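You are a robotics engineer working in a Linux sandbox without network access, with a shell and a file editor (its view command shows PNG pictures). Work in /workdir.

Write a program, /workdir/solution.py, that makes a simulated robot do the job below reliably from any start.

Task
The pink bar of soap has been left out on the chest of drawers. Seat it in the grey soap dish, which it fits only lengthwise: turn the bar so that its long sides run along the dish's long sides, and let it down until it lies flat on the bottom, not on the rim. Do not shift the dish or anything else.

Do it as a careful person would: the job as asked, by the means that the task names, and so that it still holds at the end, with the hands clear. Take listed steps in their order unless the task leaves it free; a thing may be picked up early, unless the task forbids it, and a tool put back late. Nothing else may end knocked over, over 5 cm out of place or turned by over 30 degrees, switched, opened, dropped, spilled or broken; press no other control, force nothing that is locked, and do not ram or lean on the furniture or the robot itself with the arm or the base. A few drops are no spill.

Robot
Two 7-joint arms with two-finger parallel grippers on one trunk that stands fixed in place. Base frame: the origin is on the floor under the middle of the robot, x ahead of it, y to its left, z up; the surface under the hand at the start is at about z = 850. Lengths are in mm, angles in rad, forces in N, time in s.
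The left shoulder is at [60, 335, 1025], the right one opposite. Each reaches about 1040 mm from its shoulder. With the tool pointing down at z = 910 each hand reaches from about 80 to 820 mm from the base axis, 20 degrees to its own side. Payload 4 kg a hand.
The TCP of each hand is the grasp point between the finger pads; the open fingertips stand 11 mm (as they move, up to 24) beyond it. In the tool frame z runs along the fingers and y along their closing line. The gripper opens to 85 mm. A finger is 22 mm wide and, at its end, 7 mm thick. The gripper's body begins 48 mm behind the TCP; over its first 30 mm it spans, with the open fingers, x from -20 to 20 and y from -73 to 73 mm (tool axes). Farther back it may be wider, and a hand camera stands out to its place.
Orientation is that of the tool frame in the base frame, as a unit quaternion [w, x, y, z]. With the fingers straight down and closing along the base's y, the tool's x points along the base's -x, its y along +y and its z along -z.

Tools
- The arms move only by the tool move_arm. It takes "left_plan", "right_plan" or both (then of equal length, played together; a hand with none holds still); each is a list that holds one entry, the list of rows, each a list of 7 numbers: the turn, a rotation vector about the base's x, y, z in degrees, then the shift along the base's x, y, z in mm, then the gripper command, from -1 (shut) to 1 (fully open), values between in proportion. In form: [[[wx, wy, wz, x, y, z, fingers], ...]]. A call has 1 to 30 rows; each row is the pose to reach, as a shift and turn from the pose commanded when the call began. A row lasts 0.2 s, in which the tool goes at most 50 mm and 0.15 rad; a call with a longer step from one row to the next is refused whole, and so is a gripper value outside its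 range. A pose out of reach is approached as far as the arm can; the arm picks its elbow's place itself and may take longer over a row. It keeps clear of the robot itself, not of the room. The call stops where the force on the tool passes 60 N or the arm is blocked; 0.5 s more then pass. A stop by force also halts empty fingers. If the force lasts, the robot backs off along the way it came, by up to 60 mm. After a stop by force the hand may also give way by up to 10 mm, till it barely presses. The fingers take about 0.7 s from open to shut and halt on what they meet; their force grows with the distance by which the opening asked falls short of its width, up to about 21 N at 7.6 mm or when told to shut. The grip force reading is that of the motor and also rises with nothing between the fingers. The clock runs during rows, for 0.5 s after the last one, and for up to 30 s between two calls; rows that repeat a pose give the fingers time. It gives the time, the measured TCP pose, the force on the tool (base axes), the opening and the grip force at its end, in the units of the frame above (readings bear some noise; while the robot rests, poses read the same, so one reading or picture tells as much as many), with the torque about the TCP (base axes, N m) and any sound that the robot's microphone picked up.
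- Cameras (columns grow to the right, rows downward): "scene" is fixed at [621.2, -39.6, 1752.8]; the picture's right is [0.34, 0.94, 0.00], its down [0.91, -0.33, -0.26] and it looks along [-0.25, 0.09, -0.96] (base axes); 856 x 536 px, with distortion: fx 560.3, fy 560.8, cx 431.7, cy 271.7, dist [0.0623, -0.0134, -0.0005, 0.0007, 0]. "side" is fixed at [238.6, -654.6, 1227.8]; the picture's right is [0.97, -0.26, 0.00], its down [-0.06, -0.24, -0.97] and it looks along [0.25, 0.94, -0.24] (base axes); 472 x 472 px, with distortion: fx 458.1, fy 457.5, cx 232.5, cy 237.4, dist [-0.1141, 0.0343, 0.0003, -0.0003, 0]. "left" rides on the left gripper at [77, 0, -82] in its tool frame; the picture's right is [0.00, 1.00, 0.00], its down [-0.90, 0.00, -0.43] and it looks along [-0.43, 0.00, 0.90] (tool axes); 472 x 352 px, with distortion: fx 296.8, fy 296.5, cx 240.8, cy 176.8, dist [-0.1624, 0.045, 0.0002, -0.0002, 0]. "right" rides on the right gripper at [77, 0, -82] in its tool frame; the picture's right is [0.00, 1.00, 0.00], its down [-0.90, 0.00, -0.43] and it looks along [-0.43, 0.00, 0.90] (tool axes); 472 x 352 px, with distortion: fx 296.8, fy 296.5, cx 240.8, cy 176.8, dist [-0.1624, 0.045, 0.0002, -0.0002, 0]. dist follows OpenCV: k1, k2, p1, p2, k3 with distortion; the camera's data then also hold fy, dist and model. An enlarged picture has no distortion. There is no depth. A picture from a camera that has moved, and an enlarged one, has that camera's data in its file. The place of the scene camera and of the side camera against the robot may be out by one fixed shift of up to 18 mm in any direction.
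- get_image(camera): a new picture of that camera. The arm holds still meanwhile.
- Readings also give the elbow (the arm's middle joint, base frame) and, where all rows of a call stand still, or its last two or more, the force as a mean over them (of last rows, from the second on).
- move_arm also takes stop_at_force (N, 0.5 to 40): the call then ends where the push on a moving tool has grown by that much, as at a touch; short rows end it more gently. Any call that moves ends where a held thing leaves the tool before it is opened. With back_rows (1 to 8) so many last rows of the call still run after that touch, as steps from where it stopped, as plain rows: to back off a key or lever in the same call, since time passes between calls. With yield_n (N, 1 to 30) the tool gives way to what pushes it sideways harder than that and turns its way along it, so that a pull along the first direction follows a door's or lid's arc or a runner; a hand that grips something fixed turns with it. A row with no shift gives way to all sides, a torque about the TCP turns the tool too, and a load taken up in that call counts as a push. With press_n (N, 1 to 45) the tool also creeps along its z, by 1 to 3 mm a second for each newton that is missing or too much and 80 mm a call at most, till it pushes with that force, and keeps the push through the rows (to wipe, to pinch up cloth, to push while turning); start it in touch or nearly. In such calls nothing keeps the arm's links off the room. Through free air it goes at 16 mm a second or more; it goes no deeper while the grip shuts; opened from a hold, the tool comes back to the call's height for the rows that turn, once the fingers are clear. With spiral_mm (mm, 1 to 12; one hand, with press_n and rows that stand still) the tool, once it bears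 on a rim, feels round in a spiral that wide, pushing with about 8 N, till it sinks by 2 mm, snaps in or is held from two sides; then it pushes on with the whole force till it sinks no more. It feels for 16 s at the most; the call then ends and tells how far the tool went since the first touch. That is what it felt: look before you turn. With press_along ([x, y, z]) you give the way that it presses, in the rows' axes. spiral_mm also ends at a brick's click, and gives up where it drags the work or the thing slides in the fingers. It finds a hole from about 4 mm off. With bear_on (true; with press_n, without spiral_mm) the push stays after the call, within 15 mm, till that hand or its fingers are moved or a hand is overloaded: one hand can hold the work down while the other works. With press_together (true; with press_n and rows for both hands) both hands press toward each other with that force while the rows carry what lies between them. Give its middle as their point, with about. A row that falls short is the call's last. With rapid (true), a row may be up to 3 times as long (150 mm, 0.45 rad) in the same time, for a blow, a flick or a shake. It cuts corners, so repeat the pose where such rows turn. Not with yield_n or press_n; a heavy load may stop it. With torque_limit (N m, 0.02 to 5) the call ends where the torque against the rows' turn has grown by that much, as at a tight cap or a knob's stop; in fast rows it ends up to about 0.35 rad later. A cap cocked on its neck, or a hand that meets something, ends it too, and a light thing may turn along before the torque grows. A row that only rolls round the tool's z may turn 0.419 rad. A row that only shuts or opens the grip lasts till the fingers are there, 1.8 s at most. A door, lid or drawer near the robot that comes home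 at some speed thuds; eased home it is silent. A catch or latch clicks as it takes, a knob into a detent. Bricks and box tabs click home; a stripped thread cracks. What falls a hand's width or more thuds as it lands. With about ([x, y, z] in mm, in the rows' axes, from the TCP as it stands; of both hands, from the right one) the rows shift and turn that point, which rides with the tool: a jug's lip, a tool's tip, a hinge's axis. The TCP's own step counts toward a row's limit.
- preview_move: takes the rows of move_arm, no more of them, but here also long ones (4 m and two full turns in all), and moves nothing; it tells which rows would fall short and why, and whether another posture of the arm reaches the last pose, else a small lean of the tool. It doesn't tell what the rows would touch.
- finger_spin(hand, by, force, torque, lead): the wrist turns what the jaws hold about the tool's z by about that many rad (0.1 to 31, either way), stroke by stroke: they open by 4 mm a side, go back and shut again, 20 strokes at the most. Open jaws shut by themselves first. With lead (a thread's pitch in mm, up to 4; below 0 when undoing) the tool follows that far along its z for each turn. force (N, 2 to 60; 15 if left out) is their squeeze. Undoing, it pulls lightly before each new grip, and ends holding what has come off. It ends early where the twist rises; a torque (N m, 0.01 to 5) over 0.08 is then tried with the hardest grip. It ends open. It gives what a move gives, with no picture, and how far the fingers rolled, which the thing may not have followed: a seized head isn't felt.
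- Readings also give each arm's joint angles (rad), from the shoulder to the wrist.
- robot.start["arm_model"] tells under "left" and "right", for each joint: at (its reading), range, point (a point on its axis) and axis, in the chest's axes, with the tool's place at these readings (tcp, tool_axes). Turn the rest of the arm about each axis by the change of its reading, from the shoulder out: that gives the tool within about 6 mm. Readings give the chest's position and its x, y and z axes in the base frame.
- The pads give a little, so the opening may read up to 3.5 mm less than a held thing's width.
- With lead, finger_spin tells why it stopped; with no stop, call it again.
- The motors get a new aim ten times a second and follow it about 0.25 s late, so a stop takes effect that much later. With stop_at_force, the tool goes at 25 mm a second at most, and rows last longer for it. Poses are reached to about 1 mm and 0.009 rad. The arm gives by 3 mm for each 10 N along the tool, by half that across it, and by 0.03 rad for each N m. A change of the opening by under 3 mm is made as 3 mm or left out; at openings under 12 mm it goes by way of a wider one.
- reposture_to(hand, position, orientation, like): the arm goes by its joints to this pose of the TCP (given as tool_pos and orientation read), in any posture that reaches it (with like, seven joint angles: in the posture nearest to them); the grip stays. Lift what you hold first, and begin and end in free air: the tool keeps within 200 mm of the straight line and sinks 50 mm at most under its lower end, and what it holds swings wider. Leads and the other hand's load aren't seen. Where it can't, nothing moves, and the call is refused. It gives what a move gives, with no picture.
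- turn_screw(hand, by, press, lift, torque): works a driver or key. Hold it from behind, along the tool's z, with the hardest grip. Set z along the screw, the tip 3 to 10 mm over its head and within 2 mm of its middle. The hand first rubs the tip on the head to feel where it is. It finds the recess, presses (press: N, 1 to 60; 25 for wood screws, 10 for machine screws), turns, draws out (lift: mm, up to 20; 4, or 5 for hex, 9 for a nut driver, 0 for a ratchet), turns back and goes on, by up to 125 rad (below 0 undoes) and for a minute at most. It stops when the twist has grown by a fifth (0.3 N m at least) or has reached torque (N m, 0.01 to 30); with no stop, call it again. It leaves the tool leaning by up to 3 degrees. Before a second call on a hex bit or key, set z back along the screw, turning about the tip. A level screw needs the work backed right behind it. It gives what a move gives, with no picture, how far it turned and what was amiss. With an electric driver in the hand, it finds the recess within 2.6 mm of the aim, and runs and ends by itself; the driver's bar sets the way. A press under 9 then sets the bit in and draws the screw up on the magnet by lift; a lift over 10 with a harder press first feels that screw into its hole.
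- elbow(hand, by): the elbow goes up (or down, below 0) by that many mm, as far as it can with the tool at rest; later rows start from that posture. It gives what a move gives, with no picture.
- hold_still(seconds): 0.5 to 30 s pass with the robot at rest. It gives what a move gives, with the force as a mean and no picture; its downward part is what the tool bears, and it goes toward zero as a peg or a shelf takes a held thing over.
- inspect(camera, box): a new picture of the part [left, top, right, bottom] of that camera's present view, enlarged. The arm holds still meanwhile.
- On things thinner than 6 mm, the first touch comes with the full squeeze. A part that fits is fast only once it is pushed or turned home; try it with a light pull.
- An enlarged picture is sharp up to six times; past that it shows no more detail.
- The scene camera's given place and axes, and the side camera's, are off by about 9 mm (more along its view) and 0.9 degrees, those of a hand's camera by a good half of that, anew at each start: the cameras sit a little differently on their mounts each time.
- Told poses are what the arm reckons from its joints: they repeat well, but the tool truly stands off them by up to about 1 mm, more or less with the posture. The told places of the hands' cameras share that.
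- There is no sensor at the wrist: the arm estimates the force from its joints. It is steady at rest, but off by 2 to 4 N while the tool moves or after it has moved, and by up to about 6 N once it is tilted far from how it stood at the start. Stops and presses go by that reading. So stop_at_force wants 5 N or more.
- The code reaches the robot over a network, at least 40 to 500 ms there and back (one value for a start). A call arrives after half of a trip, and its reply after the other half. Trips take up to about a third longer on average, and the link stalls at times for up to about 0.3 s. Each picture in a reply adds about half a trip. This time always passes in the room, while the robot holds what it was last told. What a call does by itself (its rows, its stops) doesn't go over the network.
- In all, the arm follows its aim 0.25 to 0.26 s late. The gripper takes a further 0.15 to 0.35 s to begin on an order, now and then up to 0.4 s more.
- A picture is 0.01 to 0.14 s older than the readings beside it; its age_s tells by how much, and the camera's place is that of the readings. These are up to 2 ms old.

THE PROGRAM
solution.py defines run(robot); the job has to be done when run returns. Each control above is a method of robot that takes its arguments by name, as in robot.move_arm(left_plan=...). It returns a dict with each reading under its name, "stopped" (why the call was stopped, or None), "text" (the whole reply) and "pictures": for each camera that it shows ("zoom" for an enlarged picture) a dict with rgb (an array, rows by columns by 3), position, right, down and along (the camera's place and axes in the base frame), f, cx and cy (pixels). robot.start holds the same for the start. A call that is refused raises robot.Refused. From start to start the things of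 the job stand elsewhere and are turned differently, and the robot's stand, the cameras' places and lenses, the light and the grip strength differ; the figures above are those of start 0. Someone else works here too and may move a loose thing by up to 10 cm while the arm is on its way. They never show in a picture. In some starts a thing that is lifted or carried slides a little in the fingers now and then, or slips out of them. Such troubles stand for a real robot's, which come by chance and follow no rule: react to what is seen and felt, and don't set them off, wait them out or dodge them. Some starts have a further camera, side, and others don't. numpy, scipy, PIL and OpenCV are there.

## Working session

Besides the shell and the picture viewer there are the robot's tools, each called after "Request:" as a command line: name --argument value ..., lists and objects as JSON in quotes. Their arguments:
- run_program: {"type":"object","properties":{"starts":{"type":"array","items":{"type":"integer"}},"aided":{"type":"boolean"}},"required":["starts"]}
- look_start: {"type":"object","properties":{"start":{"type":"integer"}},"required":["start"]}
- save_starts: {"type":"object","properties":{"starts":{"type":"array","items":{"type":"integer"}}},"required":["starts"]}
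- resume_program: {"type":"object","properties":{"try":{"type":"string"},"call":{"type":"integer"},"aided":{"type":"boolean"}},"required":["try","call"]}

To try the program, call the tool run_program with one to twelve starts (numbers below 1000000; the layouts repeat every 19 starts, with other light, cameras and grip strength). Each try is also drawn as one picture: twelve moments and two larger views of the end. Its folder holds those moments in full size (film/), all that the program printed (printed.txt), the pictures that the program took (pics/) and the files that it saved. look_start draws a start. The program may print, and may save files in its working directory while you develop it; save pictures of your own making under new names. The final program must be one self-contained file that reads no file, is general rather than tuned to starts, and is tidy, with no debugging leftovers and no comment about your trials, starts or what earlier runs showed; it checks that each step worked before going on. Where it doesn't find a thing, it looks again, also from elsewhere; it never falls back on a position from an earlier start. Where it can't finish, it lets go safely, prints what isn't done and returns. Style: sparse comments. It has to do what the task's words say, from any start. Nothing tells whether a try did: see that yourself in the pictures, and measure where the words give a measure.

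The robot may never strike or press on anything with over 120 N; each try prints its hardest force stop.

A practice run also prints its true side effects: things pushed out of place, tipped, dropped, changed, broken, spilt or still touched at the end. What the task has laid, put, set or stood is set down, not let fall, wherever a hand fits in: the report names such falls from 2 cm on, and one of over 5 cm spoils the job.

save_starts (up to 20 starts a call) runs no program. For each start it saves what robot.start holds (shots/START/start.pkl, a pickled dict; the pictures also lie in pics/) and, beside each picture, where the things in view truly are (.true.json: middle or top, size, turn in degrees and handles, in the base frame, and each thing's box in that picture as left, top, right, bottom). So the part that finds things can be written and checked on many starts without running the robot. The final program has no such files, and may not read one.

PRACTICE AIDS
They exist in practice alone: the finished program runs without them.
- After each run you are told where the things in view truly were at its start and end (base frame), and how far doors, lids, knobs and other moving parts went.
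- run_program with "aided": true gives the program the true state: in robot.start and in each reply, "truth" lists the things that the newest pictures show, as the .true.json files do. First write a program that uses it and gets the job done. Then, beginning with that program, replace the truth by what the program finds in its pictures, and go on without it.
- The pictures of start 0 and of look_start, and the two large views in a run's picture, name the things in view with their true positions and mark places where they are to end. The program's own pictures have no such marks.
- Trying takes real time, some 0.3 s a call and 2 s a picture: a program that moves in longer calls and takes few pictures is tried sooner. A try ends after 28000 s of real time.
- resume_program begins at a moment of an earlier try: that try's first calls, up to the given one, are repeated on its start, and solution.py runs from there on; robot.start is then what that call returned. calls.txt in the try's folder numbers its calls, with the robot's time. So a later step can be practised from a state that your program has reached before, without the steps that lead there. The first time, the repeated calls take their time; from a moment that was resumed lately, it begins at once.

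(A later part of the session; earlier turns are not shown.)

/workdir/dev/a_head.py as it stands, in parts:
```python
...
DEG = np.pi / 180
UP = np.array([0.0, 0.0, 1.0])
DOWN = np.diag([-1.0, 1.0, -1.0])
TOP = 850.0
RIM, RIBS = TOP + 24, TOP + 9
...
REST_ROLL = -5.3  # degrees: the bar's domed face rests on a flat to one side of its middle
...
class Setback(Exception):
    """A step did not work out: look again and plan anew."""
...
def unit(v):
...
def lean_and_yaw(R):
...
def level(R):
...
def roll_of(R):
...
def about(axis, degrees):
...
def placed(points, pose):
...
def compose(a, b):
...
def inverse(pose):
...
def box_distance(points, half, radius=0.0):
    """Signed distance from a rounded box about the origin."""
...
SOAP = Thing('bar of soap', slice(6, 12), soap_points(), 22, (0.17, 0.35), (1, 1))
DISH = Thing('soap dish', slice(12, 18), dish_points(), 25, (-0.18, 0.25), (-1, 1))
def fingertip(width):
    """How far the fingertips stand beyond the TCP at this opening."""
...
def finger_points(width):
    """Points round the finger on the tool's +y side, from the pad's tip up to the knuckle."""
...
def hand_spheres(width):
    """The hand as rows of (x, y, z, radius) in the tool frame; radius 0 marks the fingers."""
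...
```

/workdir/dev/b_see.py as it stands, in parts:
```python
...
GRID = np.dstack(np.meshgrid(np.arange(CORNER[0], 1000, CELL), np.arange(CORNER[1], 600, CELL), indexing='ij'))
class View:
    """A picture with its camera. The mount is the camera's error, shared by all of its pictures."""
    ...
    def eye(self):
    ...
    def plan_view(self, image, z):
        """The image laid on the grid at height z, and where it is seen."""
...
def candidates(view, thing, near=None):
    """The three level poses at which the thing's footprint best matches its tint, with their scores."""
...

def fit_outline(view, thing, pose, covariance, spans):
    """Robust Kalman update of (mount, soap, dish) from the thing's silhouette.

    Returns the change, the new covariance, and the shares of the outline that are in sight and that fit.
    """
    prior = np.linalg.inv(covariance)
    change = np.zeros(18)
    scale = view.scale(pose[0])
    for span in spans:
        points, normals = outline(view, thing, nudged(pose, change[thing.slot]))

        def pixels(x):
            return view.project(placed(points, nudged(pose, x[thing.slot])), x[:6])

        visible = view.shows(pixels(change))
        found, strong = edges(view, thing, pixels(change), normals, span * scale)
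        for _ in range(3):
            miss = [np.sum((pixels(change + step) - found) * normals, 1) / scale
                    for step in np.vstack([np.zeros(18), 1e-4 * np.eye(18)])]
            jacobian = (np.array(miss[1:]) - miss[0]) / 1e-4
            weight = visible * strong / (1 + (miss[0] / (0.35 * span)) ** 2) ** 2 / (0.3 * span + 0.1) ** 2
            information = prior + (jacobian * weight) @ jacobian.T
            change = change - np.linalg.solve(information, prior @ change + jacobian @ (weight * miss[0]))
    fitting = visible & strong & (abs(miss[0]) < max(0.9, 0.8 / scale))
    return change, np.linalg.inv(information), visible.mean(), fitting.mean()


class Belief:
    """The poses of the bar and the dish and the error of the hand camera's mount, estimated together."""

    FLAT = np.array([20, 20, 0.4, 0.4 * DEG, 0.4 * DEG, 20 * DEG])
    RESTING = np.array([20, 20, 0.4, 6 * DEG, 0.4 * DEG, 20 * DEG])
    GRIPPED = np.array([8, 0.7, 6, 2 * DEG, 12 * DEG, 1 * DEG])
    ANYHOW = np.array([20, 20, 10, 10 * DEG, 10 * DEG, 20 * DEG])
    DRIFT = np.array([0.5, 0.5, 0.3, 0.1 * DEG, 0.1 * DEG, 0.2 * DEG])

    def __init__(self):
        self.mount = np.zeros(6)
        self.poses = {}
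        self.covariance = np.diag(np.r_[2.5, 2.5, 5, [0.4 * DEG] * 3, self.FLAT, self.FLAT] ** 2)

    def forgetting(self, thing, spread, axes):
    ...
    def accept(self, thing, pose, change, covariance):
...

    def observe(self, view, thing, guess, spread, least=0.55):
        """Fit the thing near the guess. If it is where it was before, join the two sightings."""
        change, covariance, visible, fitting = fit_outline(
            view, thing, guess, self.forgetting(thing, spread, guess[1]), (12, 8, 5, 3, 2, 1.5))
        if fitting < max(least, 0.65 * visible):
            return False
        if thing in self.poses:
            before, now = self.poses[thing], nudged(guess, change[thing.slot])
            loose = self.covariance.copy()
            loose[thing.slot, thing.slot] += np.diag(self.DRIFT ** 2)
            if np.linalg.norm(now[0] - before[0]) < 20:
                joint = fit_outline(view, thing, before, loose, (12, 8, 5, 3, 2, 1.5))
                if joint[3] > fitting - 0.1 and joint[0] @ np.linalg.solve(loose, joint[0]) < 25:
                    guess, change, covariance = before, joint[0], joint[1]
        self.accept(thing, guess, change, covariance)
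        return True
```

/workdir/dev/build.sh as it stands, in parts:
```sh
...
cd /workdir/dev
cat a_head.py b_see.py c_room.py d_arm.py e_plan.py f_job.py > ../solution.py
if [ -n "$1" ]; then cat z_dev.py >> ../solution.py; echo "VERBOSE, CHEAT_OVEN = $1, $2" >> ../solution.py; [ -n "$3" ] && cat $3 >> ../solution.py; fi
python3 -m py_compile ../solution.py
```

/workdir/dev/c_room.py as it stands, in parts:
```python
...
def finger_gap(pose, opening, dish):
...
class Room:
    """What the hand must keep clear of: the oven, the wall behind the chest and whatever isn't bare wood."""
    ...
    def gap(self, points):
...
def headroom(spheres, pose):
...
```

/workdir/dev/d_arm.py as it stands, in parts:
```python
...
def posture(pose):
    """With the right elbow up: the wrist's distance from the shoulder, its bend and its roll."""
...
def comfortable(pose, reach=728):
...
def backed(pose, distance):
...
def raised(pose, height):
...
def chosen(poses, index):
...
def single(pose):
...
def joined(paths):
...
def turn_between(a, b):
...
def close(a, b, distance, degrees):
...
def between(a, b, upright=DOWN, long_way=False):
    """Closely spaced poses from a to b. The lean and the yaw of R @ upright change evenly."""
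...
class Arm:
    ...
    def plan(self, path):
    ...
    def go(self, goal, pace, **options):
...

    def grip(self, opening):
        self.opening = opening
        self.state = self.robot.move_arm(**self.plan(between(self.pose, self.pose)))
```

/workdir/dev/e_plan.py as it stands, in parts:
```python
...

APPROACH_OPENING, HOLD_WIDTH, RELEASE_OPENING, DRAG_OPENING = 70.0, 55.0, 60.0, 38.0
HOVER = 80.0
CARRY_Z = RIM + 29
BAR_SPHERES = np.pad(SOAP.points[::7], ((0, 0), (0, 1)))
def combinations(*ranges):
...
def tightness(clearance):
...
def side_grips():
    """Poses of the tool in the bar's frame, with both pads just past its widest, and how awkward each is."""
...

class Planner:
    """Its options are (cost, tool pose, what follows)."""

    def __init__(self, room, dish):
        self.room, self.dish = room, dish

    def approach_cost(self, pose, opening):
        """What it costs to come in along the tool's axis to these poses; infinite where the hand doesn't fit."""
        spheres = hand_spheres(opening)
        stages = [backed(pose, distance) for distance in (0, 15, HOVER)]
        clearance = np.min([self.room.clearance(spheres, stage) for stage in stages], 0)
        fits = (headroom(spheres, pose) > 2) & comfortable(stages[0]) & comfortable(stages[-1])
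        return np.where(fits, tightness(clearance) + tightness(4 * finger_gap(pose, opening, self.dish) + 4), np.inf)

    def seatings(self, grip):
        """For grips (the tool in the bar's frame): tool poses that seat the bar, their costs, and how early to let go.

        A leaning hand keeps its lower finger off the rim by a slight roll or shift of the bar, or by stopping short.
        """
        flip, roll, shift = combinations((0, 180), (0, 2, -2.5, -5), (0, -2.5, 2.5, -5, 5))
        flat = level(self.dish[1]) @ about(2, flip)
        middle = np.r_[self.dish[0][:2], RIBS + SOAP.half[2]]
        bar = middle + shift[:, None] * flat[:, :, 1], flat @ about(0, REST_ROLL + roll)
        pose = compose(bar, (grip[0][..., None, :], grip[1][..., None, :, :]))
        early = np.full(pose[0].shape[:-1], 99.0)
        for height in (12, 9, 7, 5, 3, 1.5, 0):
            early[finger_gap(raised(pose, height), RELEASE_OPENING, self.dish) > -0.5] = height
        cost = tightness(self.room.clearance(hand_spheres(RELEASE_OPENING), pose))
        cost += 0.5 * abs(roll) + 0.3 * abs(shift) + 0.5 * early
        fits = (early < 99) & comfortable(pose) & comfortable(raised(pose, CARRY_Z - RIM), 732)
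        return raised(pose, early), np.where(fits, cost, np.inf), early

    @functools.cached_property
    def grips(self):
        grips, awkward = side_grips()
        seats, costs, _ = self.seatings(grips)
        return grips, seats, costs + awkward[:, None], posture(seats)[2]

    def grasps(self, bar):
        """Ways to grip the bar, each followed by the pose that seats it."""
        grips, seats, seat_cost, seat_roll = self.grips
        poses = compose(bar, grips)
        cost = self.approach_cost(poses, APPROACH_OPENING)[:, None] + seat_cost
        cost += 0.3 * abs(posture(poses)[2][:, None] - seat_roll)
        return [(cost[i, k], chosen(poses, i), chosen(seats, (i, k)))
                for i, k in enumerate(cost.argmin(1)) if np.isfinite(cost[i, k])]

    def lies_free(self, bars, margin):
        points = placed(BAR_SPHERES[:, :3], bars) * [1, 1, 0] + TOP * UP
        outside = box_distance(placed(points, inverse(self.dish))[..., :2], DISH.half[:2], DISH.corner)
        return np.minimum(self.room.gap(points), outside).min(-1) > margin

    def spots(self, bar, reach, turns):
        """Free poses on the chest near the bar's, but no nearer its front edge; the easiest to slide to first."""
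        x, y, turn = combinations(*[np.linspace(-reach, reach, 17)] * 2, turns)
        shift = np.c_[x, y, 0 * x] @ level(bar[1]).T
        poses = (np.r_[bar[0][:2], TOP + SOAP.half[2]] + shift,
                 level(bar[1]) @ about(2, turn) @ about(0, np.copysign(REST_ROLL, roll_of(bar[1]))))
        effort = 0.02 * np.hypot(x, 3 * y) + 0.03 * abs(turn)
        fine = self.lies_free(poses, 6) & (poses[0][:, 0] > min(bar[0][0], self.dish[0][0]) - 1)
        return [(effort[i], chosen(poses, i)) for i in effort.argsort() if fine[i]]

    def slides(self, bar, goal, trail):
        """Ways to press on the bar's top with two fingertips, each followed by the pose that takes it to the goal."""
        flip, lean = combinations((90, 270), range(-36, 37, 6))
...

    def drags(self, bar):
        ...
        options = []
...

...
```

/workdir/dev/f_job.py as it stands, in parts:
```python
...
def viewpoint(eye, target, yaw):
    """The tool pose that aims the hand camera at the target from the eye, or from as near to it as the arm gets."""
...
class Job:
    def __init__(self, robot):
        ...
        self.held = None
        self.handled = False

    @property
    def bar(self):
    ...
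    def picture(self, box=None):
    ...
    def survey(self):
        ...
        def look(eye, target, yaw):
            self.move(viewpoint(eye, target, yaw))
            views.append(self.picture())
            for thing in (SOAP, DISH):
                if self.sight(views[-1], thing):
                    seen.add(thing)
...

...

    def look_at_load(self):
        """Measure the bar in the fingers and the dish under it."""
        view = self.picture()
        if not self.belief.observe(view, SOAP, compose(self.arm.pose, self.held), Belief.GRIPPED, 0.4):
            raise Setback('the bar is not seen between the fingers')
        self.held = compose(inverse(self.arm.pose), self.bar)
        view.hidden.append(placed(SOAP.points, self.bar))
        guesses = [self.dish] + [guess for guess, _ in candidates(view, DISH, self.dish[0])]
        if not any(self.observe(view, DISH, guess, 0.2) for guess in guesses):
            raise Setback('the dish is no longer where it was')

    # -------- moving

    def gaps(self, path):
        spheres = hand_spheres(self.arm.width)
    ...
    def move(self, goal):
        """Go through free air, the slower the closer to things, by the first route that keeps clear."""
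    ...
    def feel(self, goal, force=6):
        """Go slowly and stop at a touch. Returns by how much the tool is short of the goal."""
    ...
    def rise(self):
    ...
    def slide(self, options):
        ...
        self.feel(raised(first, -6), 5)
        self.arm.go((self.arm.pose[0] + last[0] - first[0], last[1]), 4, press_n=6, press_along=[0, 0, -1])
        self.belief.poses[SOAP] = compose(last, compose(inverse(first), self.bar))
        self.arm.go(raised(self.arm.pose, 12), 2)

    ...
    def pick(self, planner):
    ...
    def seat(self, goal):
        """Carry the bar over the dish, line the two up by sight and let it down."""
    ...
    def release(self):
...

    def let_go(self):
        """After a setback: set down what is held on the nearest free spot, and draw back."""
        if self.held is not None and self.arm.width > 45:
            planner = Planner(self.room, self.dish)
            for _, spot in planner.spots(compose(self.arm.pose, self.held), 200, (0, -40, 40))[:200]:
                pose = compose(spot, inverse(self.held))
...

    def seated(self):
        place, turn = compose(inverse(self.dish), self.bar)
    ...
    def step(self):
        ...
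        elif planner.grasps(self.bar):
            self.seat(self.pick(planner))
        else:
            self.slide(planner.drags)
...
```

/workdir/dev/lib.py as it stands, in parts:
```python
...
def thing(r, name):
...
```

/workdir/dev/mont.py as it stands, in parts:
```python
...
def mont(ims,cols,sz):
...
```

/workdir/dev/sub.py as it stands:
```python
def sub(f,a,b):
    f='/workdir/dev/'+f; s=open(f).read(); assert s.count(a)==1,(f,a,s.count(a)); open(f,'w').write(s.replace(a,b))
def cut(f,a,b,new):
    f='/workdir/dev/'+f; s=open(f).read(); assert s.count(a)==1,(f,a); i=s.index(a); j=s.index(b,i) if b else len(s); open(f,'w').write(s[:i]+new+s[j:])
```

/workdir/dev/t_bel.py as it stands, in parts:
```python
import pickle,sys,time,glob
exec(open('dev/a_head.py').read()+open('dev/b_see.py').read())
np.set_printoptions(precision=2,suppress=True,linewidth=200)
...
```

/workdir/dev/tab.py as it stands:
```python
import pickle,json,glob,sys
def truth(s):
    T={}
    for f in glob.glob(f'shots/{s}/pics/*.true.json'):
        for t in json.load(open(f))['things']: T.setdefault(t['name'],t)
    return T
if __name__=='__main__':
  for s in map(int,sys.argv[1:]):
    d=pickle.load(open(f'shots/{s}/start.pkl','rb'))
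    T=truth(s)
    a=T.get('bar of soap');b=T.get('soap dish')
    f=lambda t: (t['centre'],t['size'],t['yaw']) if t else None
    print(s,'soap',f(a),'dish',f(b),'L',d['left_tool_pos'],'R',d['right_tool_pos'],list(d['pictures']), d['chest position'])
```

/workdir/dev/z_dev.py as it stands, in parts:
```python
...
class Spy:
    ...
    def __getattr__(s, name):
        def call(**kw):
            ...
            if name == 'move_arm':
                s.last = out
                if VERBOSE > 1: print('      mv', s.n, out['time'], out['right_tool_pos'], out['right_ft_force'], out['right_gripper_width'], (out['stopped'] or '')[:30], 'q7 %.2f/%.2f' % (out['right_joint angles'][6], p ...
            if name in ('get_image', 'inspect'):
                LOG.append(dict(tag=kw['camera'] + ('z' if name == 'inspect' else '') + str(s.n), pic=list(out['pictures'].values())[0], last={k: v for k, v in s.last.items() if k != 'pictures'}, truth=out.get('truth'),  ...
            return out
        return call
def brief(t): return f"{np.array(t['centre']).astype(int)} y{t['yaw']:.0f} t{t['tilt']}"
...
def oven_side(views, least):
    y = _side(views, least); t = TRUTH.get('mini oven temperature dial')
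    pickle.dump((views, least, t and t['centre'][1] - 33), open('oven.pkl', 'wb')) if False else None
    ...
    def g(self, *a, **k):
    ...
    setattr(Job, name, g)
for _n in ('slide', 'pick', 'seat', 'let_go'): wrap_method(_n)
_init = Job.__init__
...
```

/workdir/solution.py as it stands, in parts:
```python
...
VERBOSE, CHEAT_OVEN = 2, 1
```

View /workdir/dev/m.png

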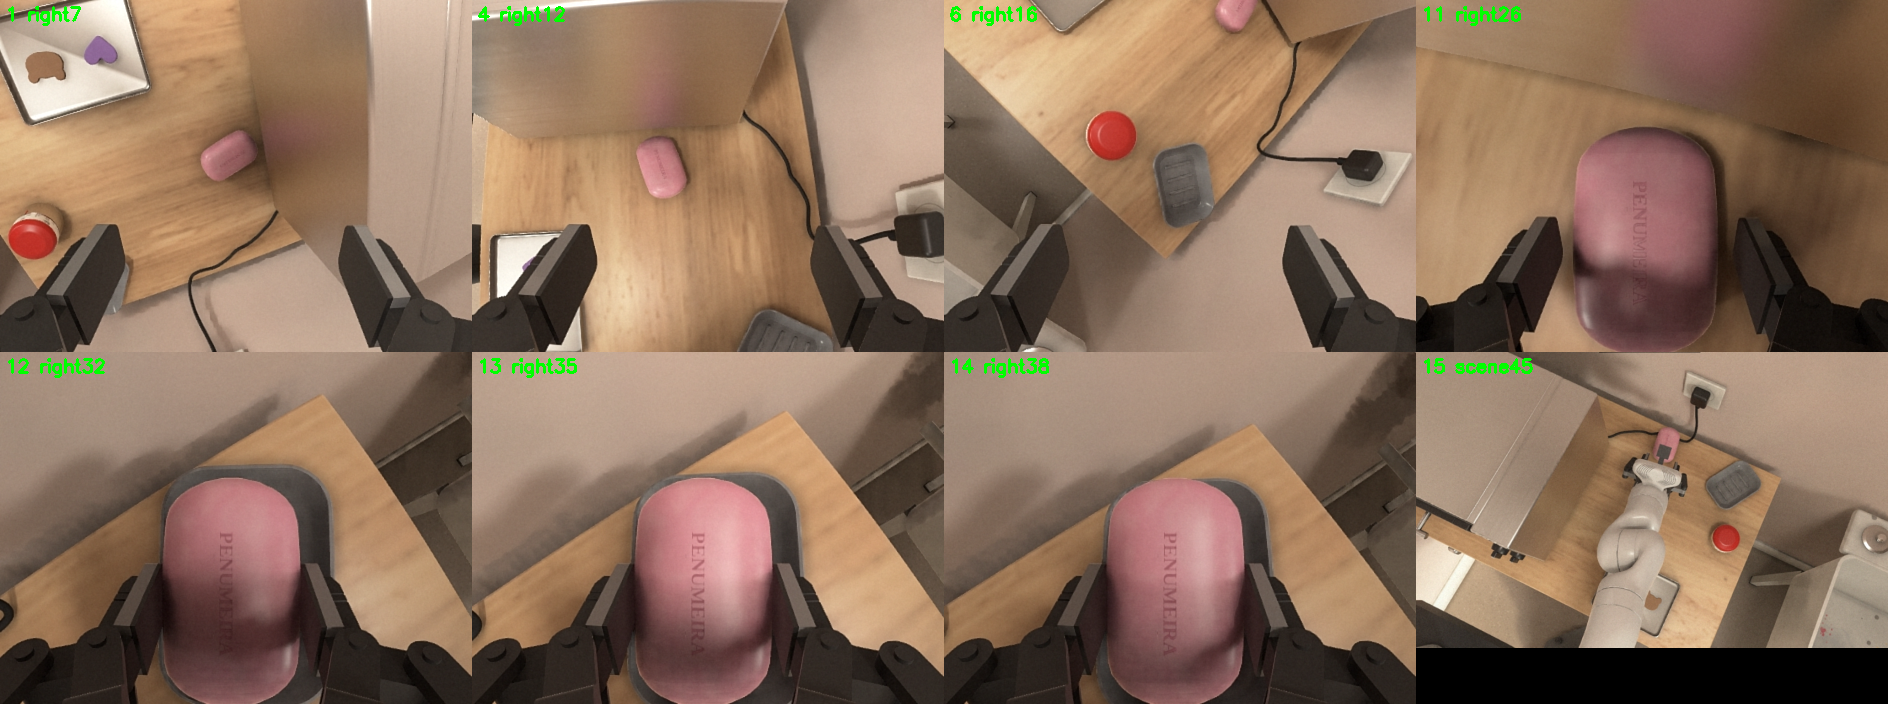

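```bash
cd /workdir; for s in 7; do echo == $s; cat runs/012_start$s/full.txt | cut -c1-150 | sed -n 8,60p; done; python3 - <<'E'
import pickle
L=pickle.load(open('runs/012_start7/log.pkl','rb'))
print([(i,l['tag']) for i,l in enumerate(L)])
print(L[3]['truth'][0])
E
```

```text
== 7
    rightz13 soap err [ 0.1 -1.7  0. ] -0.1 roll -6.1 pitch -0.1 /0 z 865
    rightz14 dish err [ 0.8 -1.4 -0.1] -0.1 roll -0.2 pitch -0.1 /0 z 862
      mv 16 20.0 [555.9, 87.4, 1164.9] [-4.8, 0.2, 2.9] 85.2  q7 0.96/0.99
    rightz18 soap err [-0.4 -0.8 -0.2] -0.2 roll -6.1 pitch -0.0 /0 z 865
    rightz19 dish err [-0.8 -1.  -0. ] -0.1 roll -0.1 pitch 0.0 /0 z 862
    oven None 226.0
      mv 21 26.9 [542.2, 128.7, 967.1] [-3.9, -1.6, 4.3] 85.2  q7 0.95/1.04
      mv 22 28.8 [542.2, 128.2, 967.6] [-3.6, -1.3, 3.9] 38.1  q7 0.95/1.03
    rightz24 soap err [-0.2 -1.1 -0.2] -0.4 roll -6.1 pitch 0.0 /0 z 865
      mv 25 32.8 [550.0, 148.1, 939.7] [-5.1, -1.1, 6.0] 38.1  q7 0.98/1.07
      mv 26 35.5 [559.0, 172.2, 911.3] [-4.6, -0.6, 5.1] 38.1  q7 0.97/1.07
    right27 soap err [ 0.1 -1.   0. ] -0.4 roll -6.1 pitch 0.0 /0 z 865
      mv 28 37.9 [559.8, 172.7, 904.5] [-3.7, -1.3, 7.6] 38.1 stopped in row 3 (right hand): q7 0.96/1.05
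      mv 29 42.6 [619.0, 128.4, 901.4] [-4.4, 0.6, 7.5] 38.1  q7 1.05/1.16
      mv 30 44.9 [618.3, 129.4, 911.6] [-3.3, 0.2, 2.3] 38.1  q7 1.04/1.13
  slide t45 w 38.1 [579 163 865] y-18 t11 [555  44 862] y106 t0
      mv 31 48.0 [601.2, 84.5, 976.2] [-2.7, 1.3, 2.0] 38.1  q7 1.04/1.12
    rightz33 soap err [ 0.2 -0.7 -0.2] -0.4 roll 1.4 pitch 0.7 /11 z 865
      mv 36 55.4 [490.4, 74.1, 1193.9] [-2.2, -1.3, 1.6] 38.1  q7 2.15/2.25
    rightz38 soap err [ 0.1 -0.4  0. ] -0.4 roll 4.2 pitch 0.2 /11 z 865
    rightz39 dish err [-0.8 -0.9 -0.2] -0.1 roll 0.1 pitch 0.0 /0 z 862
      mv 41 62.3 [563.7, 74.0, 1165.0] [-3.6, -1.1, 3.8] 38.1  q7 0.97/1.02
    rightz43 soap err [ 0.2 -0.3 -0.2] -0.4 roll 4.8 pitch 0.1 /11 z 865
    rightz44 dish err [-0.6 -0.8 -0.3] -0.1 roll 0.1 pitch 0.1 /0 z 862
      mv 46 69.2 [572.2, 143.5, 954.9] [-2.3, -0.6, 3.0] 38.1  q7 2.04/2.14
      mv 47 71.0 [572.1, 143.3, 954.8] [-2.4, -0.5, 3.1] 70.0  q7 2.04/2.14
    rightz49 soap err [0.3 0.  0.2] -0.4 roll 5.2 pitch 0.3 /11 z 865
      mv 50 74.6 [574.8, 150.4, 921.7] [-1.6, -0.3, 3.1] 70.0  q7 2.03/2.14
      mv 51 77.5 [578.4, 160.5, 877.8] [-2.6, 1.3, 4.3] 70.0  q7 2.02/2.15
    right52 soap err [0.3 0.  0.6] -0.4 roll 5.6 pitch 0.2 /11 z 865
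      mv 53 80.3 [578.4, 160.7, 879.2] [-3.3, 1.2, 5.9] 54.7  q7 2.04/2.16
      mv 54 82.2 [578.3, 160.6, 916.4] [-1.6, 1.3, 1.1] 54.7  q7 2.04/2.14
  pick t82 w 54.7 [580 164 902] y-18 t12 [555  44 862] y106 t0
      mv 56 88.3 [556.1, 43.3, 916.4] [-2.4, 1.3, 1.8] 54.7  q7 1.18/1.18
    right57 soap err [ 0.6 -1.4 -2.4] -0.3 roll -6.4 pitch 2.5 /1 z 902
    right57 dish err [-0.5 -0.1 -0.5] -0.1 roll 0.1 pitch 0.2 /0 z 862
      mv 58 91.0 [553.0, 45.3, 913.1] [-1.6, -0.8, 3.5] 54.7  q7 1.19/1.20
      mv 59 93.0 [553.0, 44.7, 889.5] [-3.3, 0.4, 3.8] 54.7  q7 1.20/1.21
      mv 60 94.8 [552.9, 44.7, 888.4] [-2.8, -0.3, 2.3] 60.0  q7 1.20/1.21
      mv 61 96.7 [551.9, 43.5, 903.2] [-2.2, 1.5, 0.0] 60.0  q7 1.20/1.21
      mv 62 99.9 [547.6, 38.5, 983.4] [-2.5, 0.9, 0.5] 60.0  q7 1.19/1.21
  seat t100 w 60.0 [553  45 874] y-75 t0 [552  43 862] y106 t0
    rightz64 soap err [-0.6 -0.4 -0.2] 0.7 roll -5.3 pitch -1.0 /0 z 874
      mv 67 106.1 [486.4, -21.0, 1190.2] [-3.2, 0.3, 2.6] 60.0  q7 2.28/2.37
    rightz69 soap err [-0.7 -0.5 -0.1] 0.7 roll -4.6 pitch -0.9 /0 z 874
    rightz70 dish err [-0.6 -0.9 -0.1] -0.2 roll 0.0 pitch -0.1 /0 z 862
      mv 72 112.8 [548.7, -44.0, 1163.6] [-4.6, 0.6, 3.0] 60.0  q7 1.22/1.25
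    rightz74 soap err [-0.7 -0.7  0.2] 0.5 roll -4.7 pitch -0.9 /0 z 874
    rightz75 dish err [-0.3 -1.1 -0.1] -0.2 roll 0.0 pitch -0.1 /0 z 862
The bar of soap lies flat in the dish.
cpu 12
[(0, 'scene4'), (1, 'right7'), (2, 'rightz8'), (3, 'rightz9'), (4, 'right12'), (5, 'rightz13'), (6, 'rightz14'), (7, 'right17'), (8, 'rightz18'), (9, 'rightz19'), (10, 'right23'), (11, 'rightz24'), (12, 'right27'), (13, 'right32'), (14, 'rightz33'), (15, 'scene34'), (16, 'right37'), (17, 'rightz38'), (18, 'rightz39'), (19, 'right42'), (20, 'rightz43'), (21, 'rightz44'), (22, 'right48'), (23, 'rightz49'), (24, 'right52'), (25, 'right57'), (26, 'right63'), (27, 'rightz64'), (28, 'scene65'), (29, 'right68'), (30, 'rightz69'), (31, 'rightz70'), (32, 'right73'), (33, 'rightz74'), (34, 'rightz75')]
{'name': 'bar of soap', 'centre': [561.0, 178.0, 865.0], 'size': [87.0, 57.0, 30.0], 'yaw': -20.0, 'tilt': 0, 'foot_top_z': [850.0, 880.0]}
```

```bash
cd /workdir/dev; python3 - <<'E'
from sub import *
cut('b_see.py','    def observe(self, view, thing, guess, spread, least=0.55):',None,'''    def assume(self, thing, pose, spread):
        self.poses[thing], self.covariance = pose, self.forgetting(thing, spread, pose[1])

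    def observe(self, view, thing, guess, spread, least=0.55):
        """Fit the thing near the guess. If it is where it was before, join the two sightings."""
        fits = []
        change, covariance, visible, fitting = fit_outline(view, thing, guess, self.forgetting(thing, spread, guess[1]))
        if fitting > max(least, 0.65 * visible):
            fits.append((fitting - 0.1, guess, change, covariance))
        if thing in self.poses and np.linalg.norm(self.poses[thing][0] - guess[0]) < 30:
            prior = self.covariance.copy()
            prior[thing.slot, thing.slot] += np.diag(self.DRIFT ** 2)
            change, covariance, visible, fitting = fit_outline(view, thing, self.poses[thing], prior)
            if fitting > max(least / 2, 0.65 * visible) and change @ np.linalg.solve(prior, change) < 25:
                fits.append((fitting, self.poses[thing], change, covariance))
        if fits:
            self.accept(thing, *max(fits, key=lambda fit: fit[0])[1:])
        return bool(fits)

''')
sub('b_see.py','def fit_outline(view, thing, pose, covariance, spans):','def fit_outline(view, thing, pose, covariance):')
sub('b_see.py','    for span in spans:','    for span in (12, 8, 5, 3, 2, 1.5):')
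sub('b_see.py','''    GRIPPED = np.array([8, 0.7, 6, 2 * DEG, 12 * DEG, 1 * DEG])
''','''    GRIPPED = np.array([0.7, 0.7, 0.7, 2 * DEG, 1 * DEG, 0.7 * DEG])
    SLIPPED = np.array([8, 0.7, 6, 2 * DEG, 6 * DEG, 1 * DEG])
''')
cut('e_plan.py','class Planner:',None,'''class Planner:
    """Its options are (cost, tool pose, what follows). A detour is what it costs to set the bar down on the way."""

    def __init__(self, room, dish, detour=12):
        self.room, self.dish, self.detour = room, dish, detour

    def approach_cost(self, pose, opening):
        """What it costs to come in along the tool's axis to these poses; infinite where the hand doesn't fit."""
        spheres = hand_spheres(opening)
        stages = [backed(pose, distance) for distance in (0, 15, HOVER)]
        clearance = np.min([self.room.clearance(spheres, stage) for stage in stages], 0)
        fits = (headroom(spheres, pose) > 2) & comfortable(stages[0]) & comfortable(stages[-1])
        return np.where(fits, tightness(clearance) + tightness(4 * finger_gap(pose, opening, self.dish) + 4), np.inf)

    def seatings(self, grip):
        """For grips (the tool in the bar's frame): tool poses that seat the bar, their costs, and how early to let go.

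        A leaning hand keeps its lower finger off the rim by a slight roll or shift of the bar, or by stopping short.
        """
        flip, roll, shift = combinations((0, 180), (0, 2, -2.5, -5, -10, -16, 12, 18, 25), (0, -2, 2, -4, 4))
        flat = level(self.dish[1]) @ about(2, flip)
        turn = flat @ about(0, REST_ROLL + roll)
        middle = np.c_[np.tile(self.dish[0][:2], (len(turn), 1)), RIBS - (turn[:, 2] @ SOAP.points.T).min(1)]
        pose = compose((middle + shift[:, None] * flat[:, :, 1], turn), (grip[0][..., None, :], grip[1][..., None, :, :]))
        early = np.full(pose[0].shape[:-1], 99.0)
        for height in (13, 10, 7, 5, 3, 1.5, 0):
            early[finger_gap(raised(pose, height), RELEASE_OPENING, self.dish) > 0.5] = height
        pose = raised(pose, early)
        cost = tightness(self.room.clearance(hand_spheres(RELEASE_OPENING), pose))
        cost += 0.5 * abs(roll) + 15 * (abs(roll) > 6) + 0.3 * abs(shift) + 0.5 * early
        fits = (early < 99) & comfortable(pose) & comfortable(raised(pose, CARRY_Z - RIM - early), 732)
        return pose, np.where(fits, cost, np.inf), early

    @functools.cached_property
    def grips(self):
        grips, awkward = side_grips()
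        seats, costs, _ = self.seatings(grips)
        return grips, awkward, seats, costs, posture(seats)[2]

    def grasps(self, bar):
        """Ways to grip the bar, each followed by the pose that seats it, or by None if it has to be gripped anew."""
        grips, awkward, seats, seat_cost, seat_roll = self.grips
        poses = compose(bar, grips)
        cost = self.approach_cost(poses, APPROACH_OPENING) + awkward
        after = seat_cost + 0.3 * abs(posture(poses)[2][:, None] - seat_roll)
        detour = after.min() + self.detour
        return [(cost[i] + min(after[i, k], detour), chosen(poses, i), chosen(seats, (i, k)) if after[i, k] < detour else None)
                for i, k in enumerate(after.argmin(1)) if np.isfinite(cost[i] + detour)]

    def ease(self, bar):
        return min([cost for cost, _, _ in self.grasps(bar)], default=np.inf)

    def room_for(self, bars):
        points = placed(BAR_SPHERES[:, :3], bars) * [1, 1, 0] + TOP * UP
        outside = box_distance(placed(points, inverse(self.dish))[..., :2], DISH.half[:2], DISH.corner)
        return np.minimum(self.room.gap(points), outside).min(-1)

    def spots(self, bar, reach, turns):
        """Free poses near the bar's, well inside the chest's edges and off the cord at its back, with their costs."""
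        x, y, turn = combinations(*[np.linspace(-reach, reach, 19)] * 2, turns)
        shift = np.c_[x, y, 0 * x] @ level(bar[1]).T
        poses = (np.r_[bar[0][:2], TOP + SOAP.half[2]] + shift,
                 level(bar[1]) @ about(2, turn) @ about(0, np.copysign(REST_ROLL, roll_of(bar[1]))))
        least = np.min([bar[0][:2], self.dish[0][:2], (self.room.back - 250, self.room.side - 200)], 0)
        cost = tightness((self.room_for(poses) - 4) / 1.5) + 0.2 * np.maximum(poses[0][:, 0] - self.room.back + 150, 0)
        cost += 0.02 * np.hypot(x, y) + 0.01 * abs(turn)
        fine = np.flatnonzero(np.isfinite(cost) & (poses[0][:, :2] > least - 1).all(1))
        return chosen(poses, fine), cost[fine]

    def rests(self, tool, held):
        """Tool poses that set the held bar down where it can be gripped well, the best first."""
        spots, cost = self.spots(compose(tool, held), 225, range(-180, 180, 30))
        poses = compose(spots, inverse(held))
        cost += self.approach_cost(poses, APPROACH_OPENING) + 0.3 * abs(posture(poses)[2] - posture(tool)[2])
        cost += 0.03 * np.maximum(200 - np.linalg.norm(spots[0] - self.dish[0], axis=1), 0)
        best = [i for i in cost.argsort()[:250] if np.isfinite(cost[i])]
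        return [chosen(poses, i) for i in sorted(best, key=lambda i: cost[i] + min(self.ease(chosen(spots, i)), 99))]

    def slides(self, bar, goal, aside):
        """Ways to press on the bar's top with two fingertips, each followed by the pose that takes it to the goal."""
        flip, lean = combinations((90, 270), range(-36, 37, 6))
        turn = about(2, flip) @ DOWN @ about(1, -lean)
        heel = np.c_[8 * np.sign(lean), 0 * lean, 0 * lean + fingertip(DRAG_OPENING)]
        press = np.array([0, aside, SOAP.half[2]]) - (turn @ heel[..., None])[..., 0], turn
        first, last = (compose((pose[0], level(pose[1])), press) for pose in (bar, goal))
        cost = self.approach_cost(first, DRAG_OPENING) + self.approach_cost(last, DRAG_OPENING)
        cost += 0.02 * abs(lean) + 0.05 * np.maximum(lean, 0)
        fine = np.isfinite(cost) & (abs(posture(first)[2] - posture(last)[2]) < 2)
        return [(cost[i], chosen(first, i), chosen(last, i)) for i in np.flatnonzero(fine)]

    def drags(self, bar):
        """Ways to slide the bar to where it can be gripped."""
        options = []
        goals, cost = self.spots(bar, 90, range(-60, 61, 15))
        cost += 0.02 * turn_between(goals, bar) / DEG
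        for i in cost.argsort():
            goal = chosen(goals, i)
            if len(options) < 400 and self.room_for(between(bar, goal, np.eye(3))).min() > min(self.room_for(single(bar))[0], 3) - 2:
                ways = self.slides(bar, goal, -8 * unit((goal[0] - bar[0]) @ bar[1])[1])
                after = self.ease(goal) if ways else np.inf
                options += [(way + cost[i] + after, *poses) for way, *poses in ways if np.isfinite(after)]
        return options

    def rolls(self, bar):
        """Ways to roll the bar back onto the flat that it lay on."""
        return self.slides(bar, (bar[0] + 6 * level(bar[1])[:, 1], bar[1]), 6)

''')
sub('e_plan.py','70.0, 55.0, 60.0, 38.0','70.0, 55.0, 59.0, 38.0')
cut('f_job.py','    def look_at_load(self):','    # -------- moving','''    def look_at_load(self):
        """See that the bar sits in the fingers as it did, or measure it anew; then measure the dish under it."""
        view, expected = self.picture(), compose(self.arm.pose, self.held)
        self.belief.assume(SOAP, expected, Belief.GRIPPED)
        if not self.belief.observe(view, SOAP, expected, Belief.SLIPPED, 0.4):
            raise Setback('the bar is not seen between the fingers')
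        if not close(self.bar, expected, 2, 5):
            self.held = compose(inverse(self.arm.pose), self.bar)
        view.hidden.append(placed(SOAP.points, self.bar))
        guesses = [self.dish] + [guess for guess, _ in candidates(view, DISH, self.dish[0])]
        if not any(self.observe(view, DISH, guess, 0.25) for guess in guesses):
            raise Setback('the dish is no longer where it was')

''')
sub('f_job.py','''            self.move(viewpoint(eye, target, yaw))
''','''            self.move(viewpoint(eye, target, yaw))
            if self.arm.opening < 85:
                self.arm.grip(85)
''')
sub('f_job.py','''        self.arm.go((self.arm.pose[0] + last[0] - first[0], last[1]), 4, press_n=6, press_along=[0, 0, -1])
''','''        self.arm.press(11)
        self.arm.go((self.arm.pose[0] + last[0] - first[0], last[1]), 4, press_n=11, press_along=[0, 0, -1])
''')
sub('d_arm.py','''    def grip(self, opening):''','''    def press(self, force):
        still = joined([single(self.pose)] * 5)
        self.state = self.robot.move_arm(**self.plan(still), press_n=force, press_along=[0, 0, -1])

    def grip(self, opening):''')
cut('f_job.py','    def let_go(self):','    def seated(self):','''    def set_down(self):
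        """Put the held bar on a free spot of the chest."""
        for pose in Planner(self.room, self.dish).rests(self.arm.pose, self.held)[:8]:
            with contextlib.suppress(Setback):
                self.move(raised(pose, CARRY_Z - TOP - SOAP.half[2]))
                break
        if self.arm.width > 45:
            self.feel(raised(self.arm.pose, TOP + 12 - compose(self.arm.pose, self.held)[0][2]), 5)
        self.release()

    def let_go(self):
        """After a setback: set down what is held, and draw back."""
        if self.held is not None and self.arm.width > 45:
            self.set_down()
        if self.held is not None:
            self.belief.poses[SOAP], self.held = compose(self.arm.pose, self.held), None
        if self.arm.opening == 0:
            self.arm.grip(APPROACH_OPENING)
        self.rise()

''')
sub('f_job.py','''        planner = Planner(self.room, self.dish)
        if self.seated():''','''        planner = Planner(self.room, self.dish, 8 + 25 * self.detours)
        if self.seated():''')
sub('f_job.py','''            self.seat(self.pick(planner))
''','''            goal = self.pick(planner)
            if goal:
                self.seat(goal)
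            else:
                self.detours += 1
                self.set_down()
''')
sub('f_job.py','''        self.handled = False
''','''        self.handled = False
        self.detours = 0
''')
sub('z_dev.py',"for _n in ('slide', 'pick', 'seat', 'let_go')","for _n in ('slide', 'pick', 'seat', 'set_down', 'let_go')")
sub('z_dev.py',"""                s.last = out
""","""                s.last = out
                if VERBOSE > 1 and JOB and JOB[0].held is not None and 'bar of soap' in TRUTH:
                    P = Arm.pose.fget(type('A', (), dict(state=out, hand='right'))); t = TRUTH['bar of soap']
                    print('    # held true', (np.array(t['centre']) - P[0]) @ P[1], 'est', JOB[0].held[0], brief(t), 'dish', brief(TRUTH['soap dish']))
""")
E
cat > t_plan.py <<'E'
import pickle,sys,time,glob
exec(''.join(open('/workdir/dev/'+f).read() for f in ('a_head.py','b_see.py','c_room.py','d_arm.py','e_plan.py')))
np.set_printoptions(precision=1,suppress=True,linewidth=200)
def tool(l):
    q=l['last']['right_orientation']; return np.array(l['last']['right_tool_pos']),Rotation.from_quat(q[1:]+q[:1]).as_matrix()
def hid(l):
    f=finger_points(l['last']['right_gripper_width']); return [placed(f*[1,s,1],tool(l)) for s in (-1,1)]
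def load(r):
    L=pickle.load(open(r+'/log.pkl','rb')); k=[i for i,l in enumerate(L) if 'oven' in l][0]
    least,_,y0,mount=L[k]['oven']
    views=[View(l['pic'],mount,hid(l)) for l in L[:k+1] if l['tag'].startswith('right') and not l['tag'].startswith('rightz')]
    P={}
    for l in L[:k+1]:
        for n,ok,p,m in l.get('fits',[]):
            if ok: P[n]=p
    bar=P['bar of soap']
    if roll_of(bar[1])>0: bar=bar[0],bar[1]@about(2,180)
    return views,least,y0,bar,P['soap dish'],L
if __name__=='__main__':
  for r in sys.argv[1:]:
    views,least,y0,bar,dish,L=load(r); room=Room(views,y0,dish); t=time.time(); P=Planner(room,dish,8); G=P.grasps(bar)
    print(r,'back',room.back,'grasps',len(G),'direct',sum(g[2] is not None for g in G),'ease %.1f'%P.ease(bar),'seat min %.1f'%P.grips[3].min(),'%.1fs'%(time.time()-t),end=' ')
    t=time.time()
    if not G:
        D=P.drags(bar); b=min(D,key=lambda w:w[0]); print('drags',len(D),'%.1f'%b[0],b[2][0]-b[1][0],'%.0f'%(turn_between(b[1],b[2])/DEG),'%.1fs'%(time.time()-t))
    else:
        b=min(G,key=lambda w:w[0]); held=compose(inverse(b[1]),bar); R=P.rests(b[1],held); s=compose(R[0],held)
        print('best direct',b[2] is not None,'rests',len(R),s[0],'%.0f'%(lean_and_yaw(s[1])[1]/DEG),'ease %.1f'%P.ease(s),'%.1fs'%(time.time()-t))
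E
cd ..; python3 dev/t_plan.py runs/012_*
```

```text
runs/012_start0 back 826.0 grasps 0 direct 0 ease inf seat min 0.0 0.6s drags 362 7.5 [ -1.3 -10.2  -0.1] 45 1.3s
runs/012_start1 back 824.0 grasps 23 direct 23 ease 1.5 seat min 0.0 0.5s best direct True rests 27 [375.   55.5 865. ] 74 ease 1.5 0.2s
runs/012_start2 back 832.0 grasps 18 direct 18 ease 3.5 seat min 0.0 0.5s best direct True rests 61 [496.5  43.7 865. ] -100 ease 0.7 0.3s
runs/012_start3 back 994.0 grasps 19 direct 19 ease 3.5 seat min 0.0 0.5s best direct True rests 217 [619.2  67.9 865. ] -74 ease 0.9 0.7s
runs/012_start5 back 998.0 grasps 1 direct 0 ease 19.0 seat min 4.7 0.5s best direct False rests 4 [675.5  48.6 865. ] -35 ease 15.3 0.1s
runs/012_start7 back 826.0 grasps 0 direct 0 ease inf seat min 0.0 0.5s drags 401 4.8 [ 78.9 -50.2   0.2] 15 1.4s
```

```bash
cd /workdir; cat > dev/t_map.py <<'E'
import sys; sys.path.insert(0,'dev')
from t_plan import *
from mont import mont
ims=[]
for r in sys.argv[1:]:
    views,least,y0,bar,dish,L=load(r); room=Room(views,y0,dish)
    T={t['name']:t for l in L[:8] for t in l['truth'] or []}; x0=T['mini oven temperature dial']['centre'][0]+15
    acc=np.zeros(GRID.shape[:2]+(3,)); n=np.zeros(GRID.shape[:2])
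    for v in views:
        im,seen=v.plan_view(np.exp(v.logs)-12,TOP); acc+=im*seen[...,None]; n+=seen
    im=np.ascontiguousarray((acc/np.maximum(n,1)[...,None])[...,::-1].astype(np.uint8))
    edge=(room.low>0)^(cv2.erode((room.low>0).astype(np.uint8),np.ones((3,3)))>0); im[edge]=(0,255,0)
    im[room.tall<=0]=(0,0,255)
    im[int(min(room.back-150,848)/2)]=(255,0,0); im[int((x0+435-150)/2)-1,::4]=(0,255,255)
    im=im[40:,50:450]; cv2.putText(im,r[5:],(5,20),0,.6,(255,255,255),2); ims.append(im); print(r,x0+435,room.back)
cv2.imwrite('dev/m.png',mont(ims,min(len(ims),4 if len(ims)>6 else 3),(400,385)))
E
python3 dev/t_map.py runs/012_*
```

```text
runs/012_start0 833.0 826.0
runs/012_start1 833.0 824.0
runs/012_start2 833.0 832.0
runs/012_start3 833.0 994.0Traceback (most recent call last):
  File "/workdir/dev/t_map.py", line 14, in <module>
    im[int(min(room.back-150,848)/2)]=(255,0,0); im[int((x0+435-150)/2)-1,::4]=(0,255,255)
                                                 ~~^^^^^^^^^^^^^^^^^^^^^^^^^^^
IndexError: index 440 is out of bounds for axis 0 with size 425
```

View /workdir/dev/m.png

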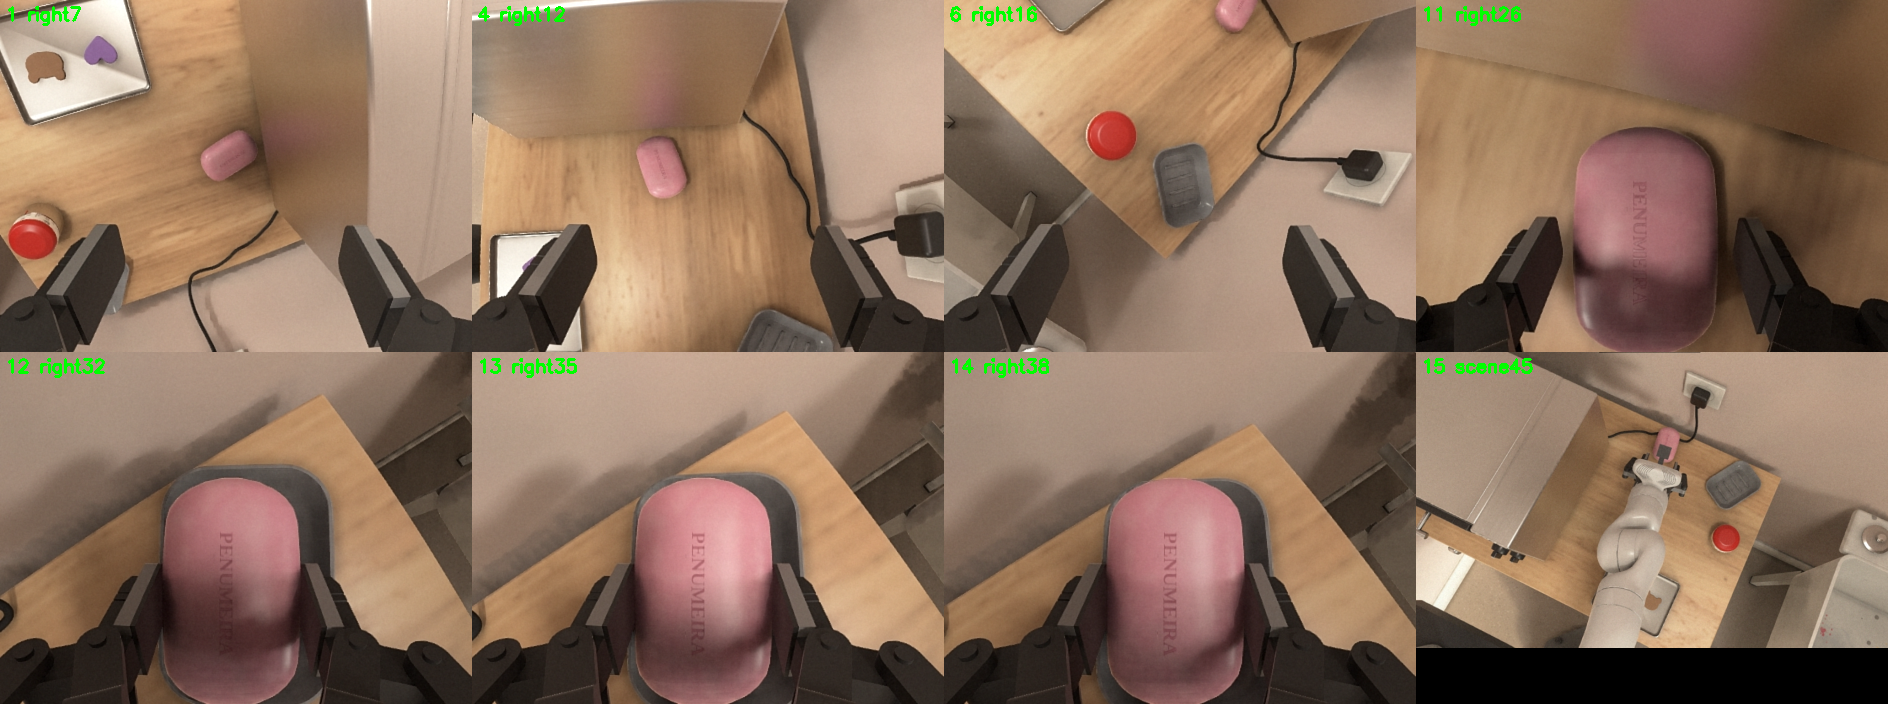

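```bash
cd /workdir; sed -i 's/im\[int((x0+435-150)\/2)-1,::4\]/im[min(int((x0+435-150)\/2)-1,424),::4]/' dev/t_map.py; python3 dev/t_map.py runs/012_*; python3 - <<'E'
import sys; sys.path.insert(0,'dev')
from tab import truth
for s in range(19):
    T=truth(s); d=T.get('mini oven temperature dial'); print(s, d and d['centre'][0]+15, end=' | ')
E
```

```text
runs/012_start0 833.0 826.0
runs/012_start1 833.0 824.0
runs/012_start2 833.0 832.0
runs/012_start3 833.0 994.0
runs/012_start5 1033.0 998.0
runs/012_start7 833.0 826.0
0 398.0 | 1 398.0 | 2 398.0 | 3 398.0 | 4 398.0 | 5 598.0 | 6 448.0 | 7 398.0 | 8 397.0 | 9 398.0 | 10 348.0 | 11 348.0 | 12 348.0 | 13 398.0 | 14 348.0 | 15 348.0 | 16 398.0 | 17 398.0 | 18 348.0 | 
```

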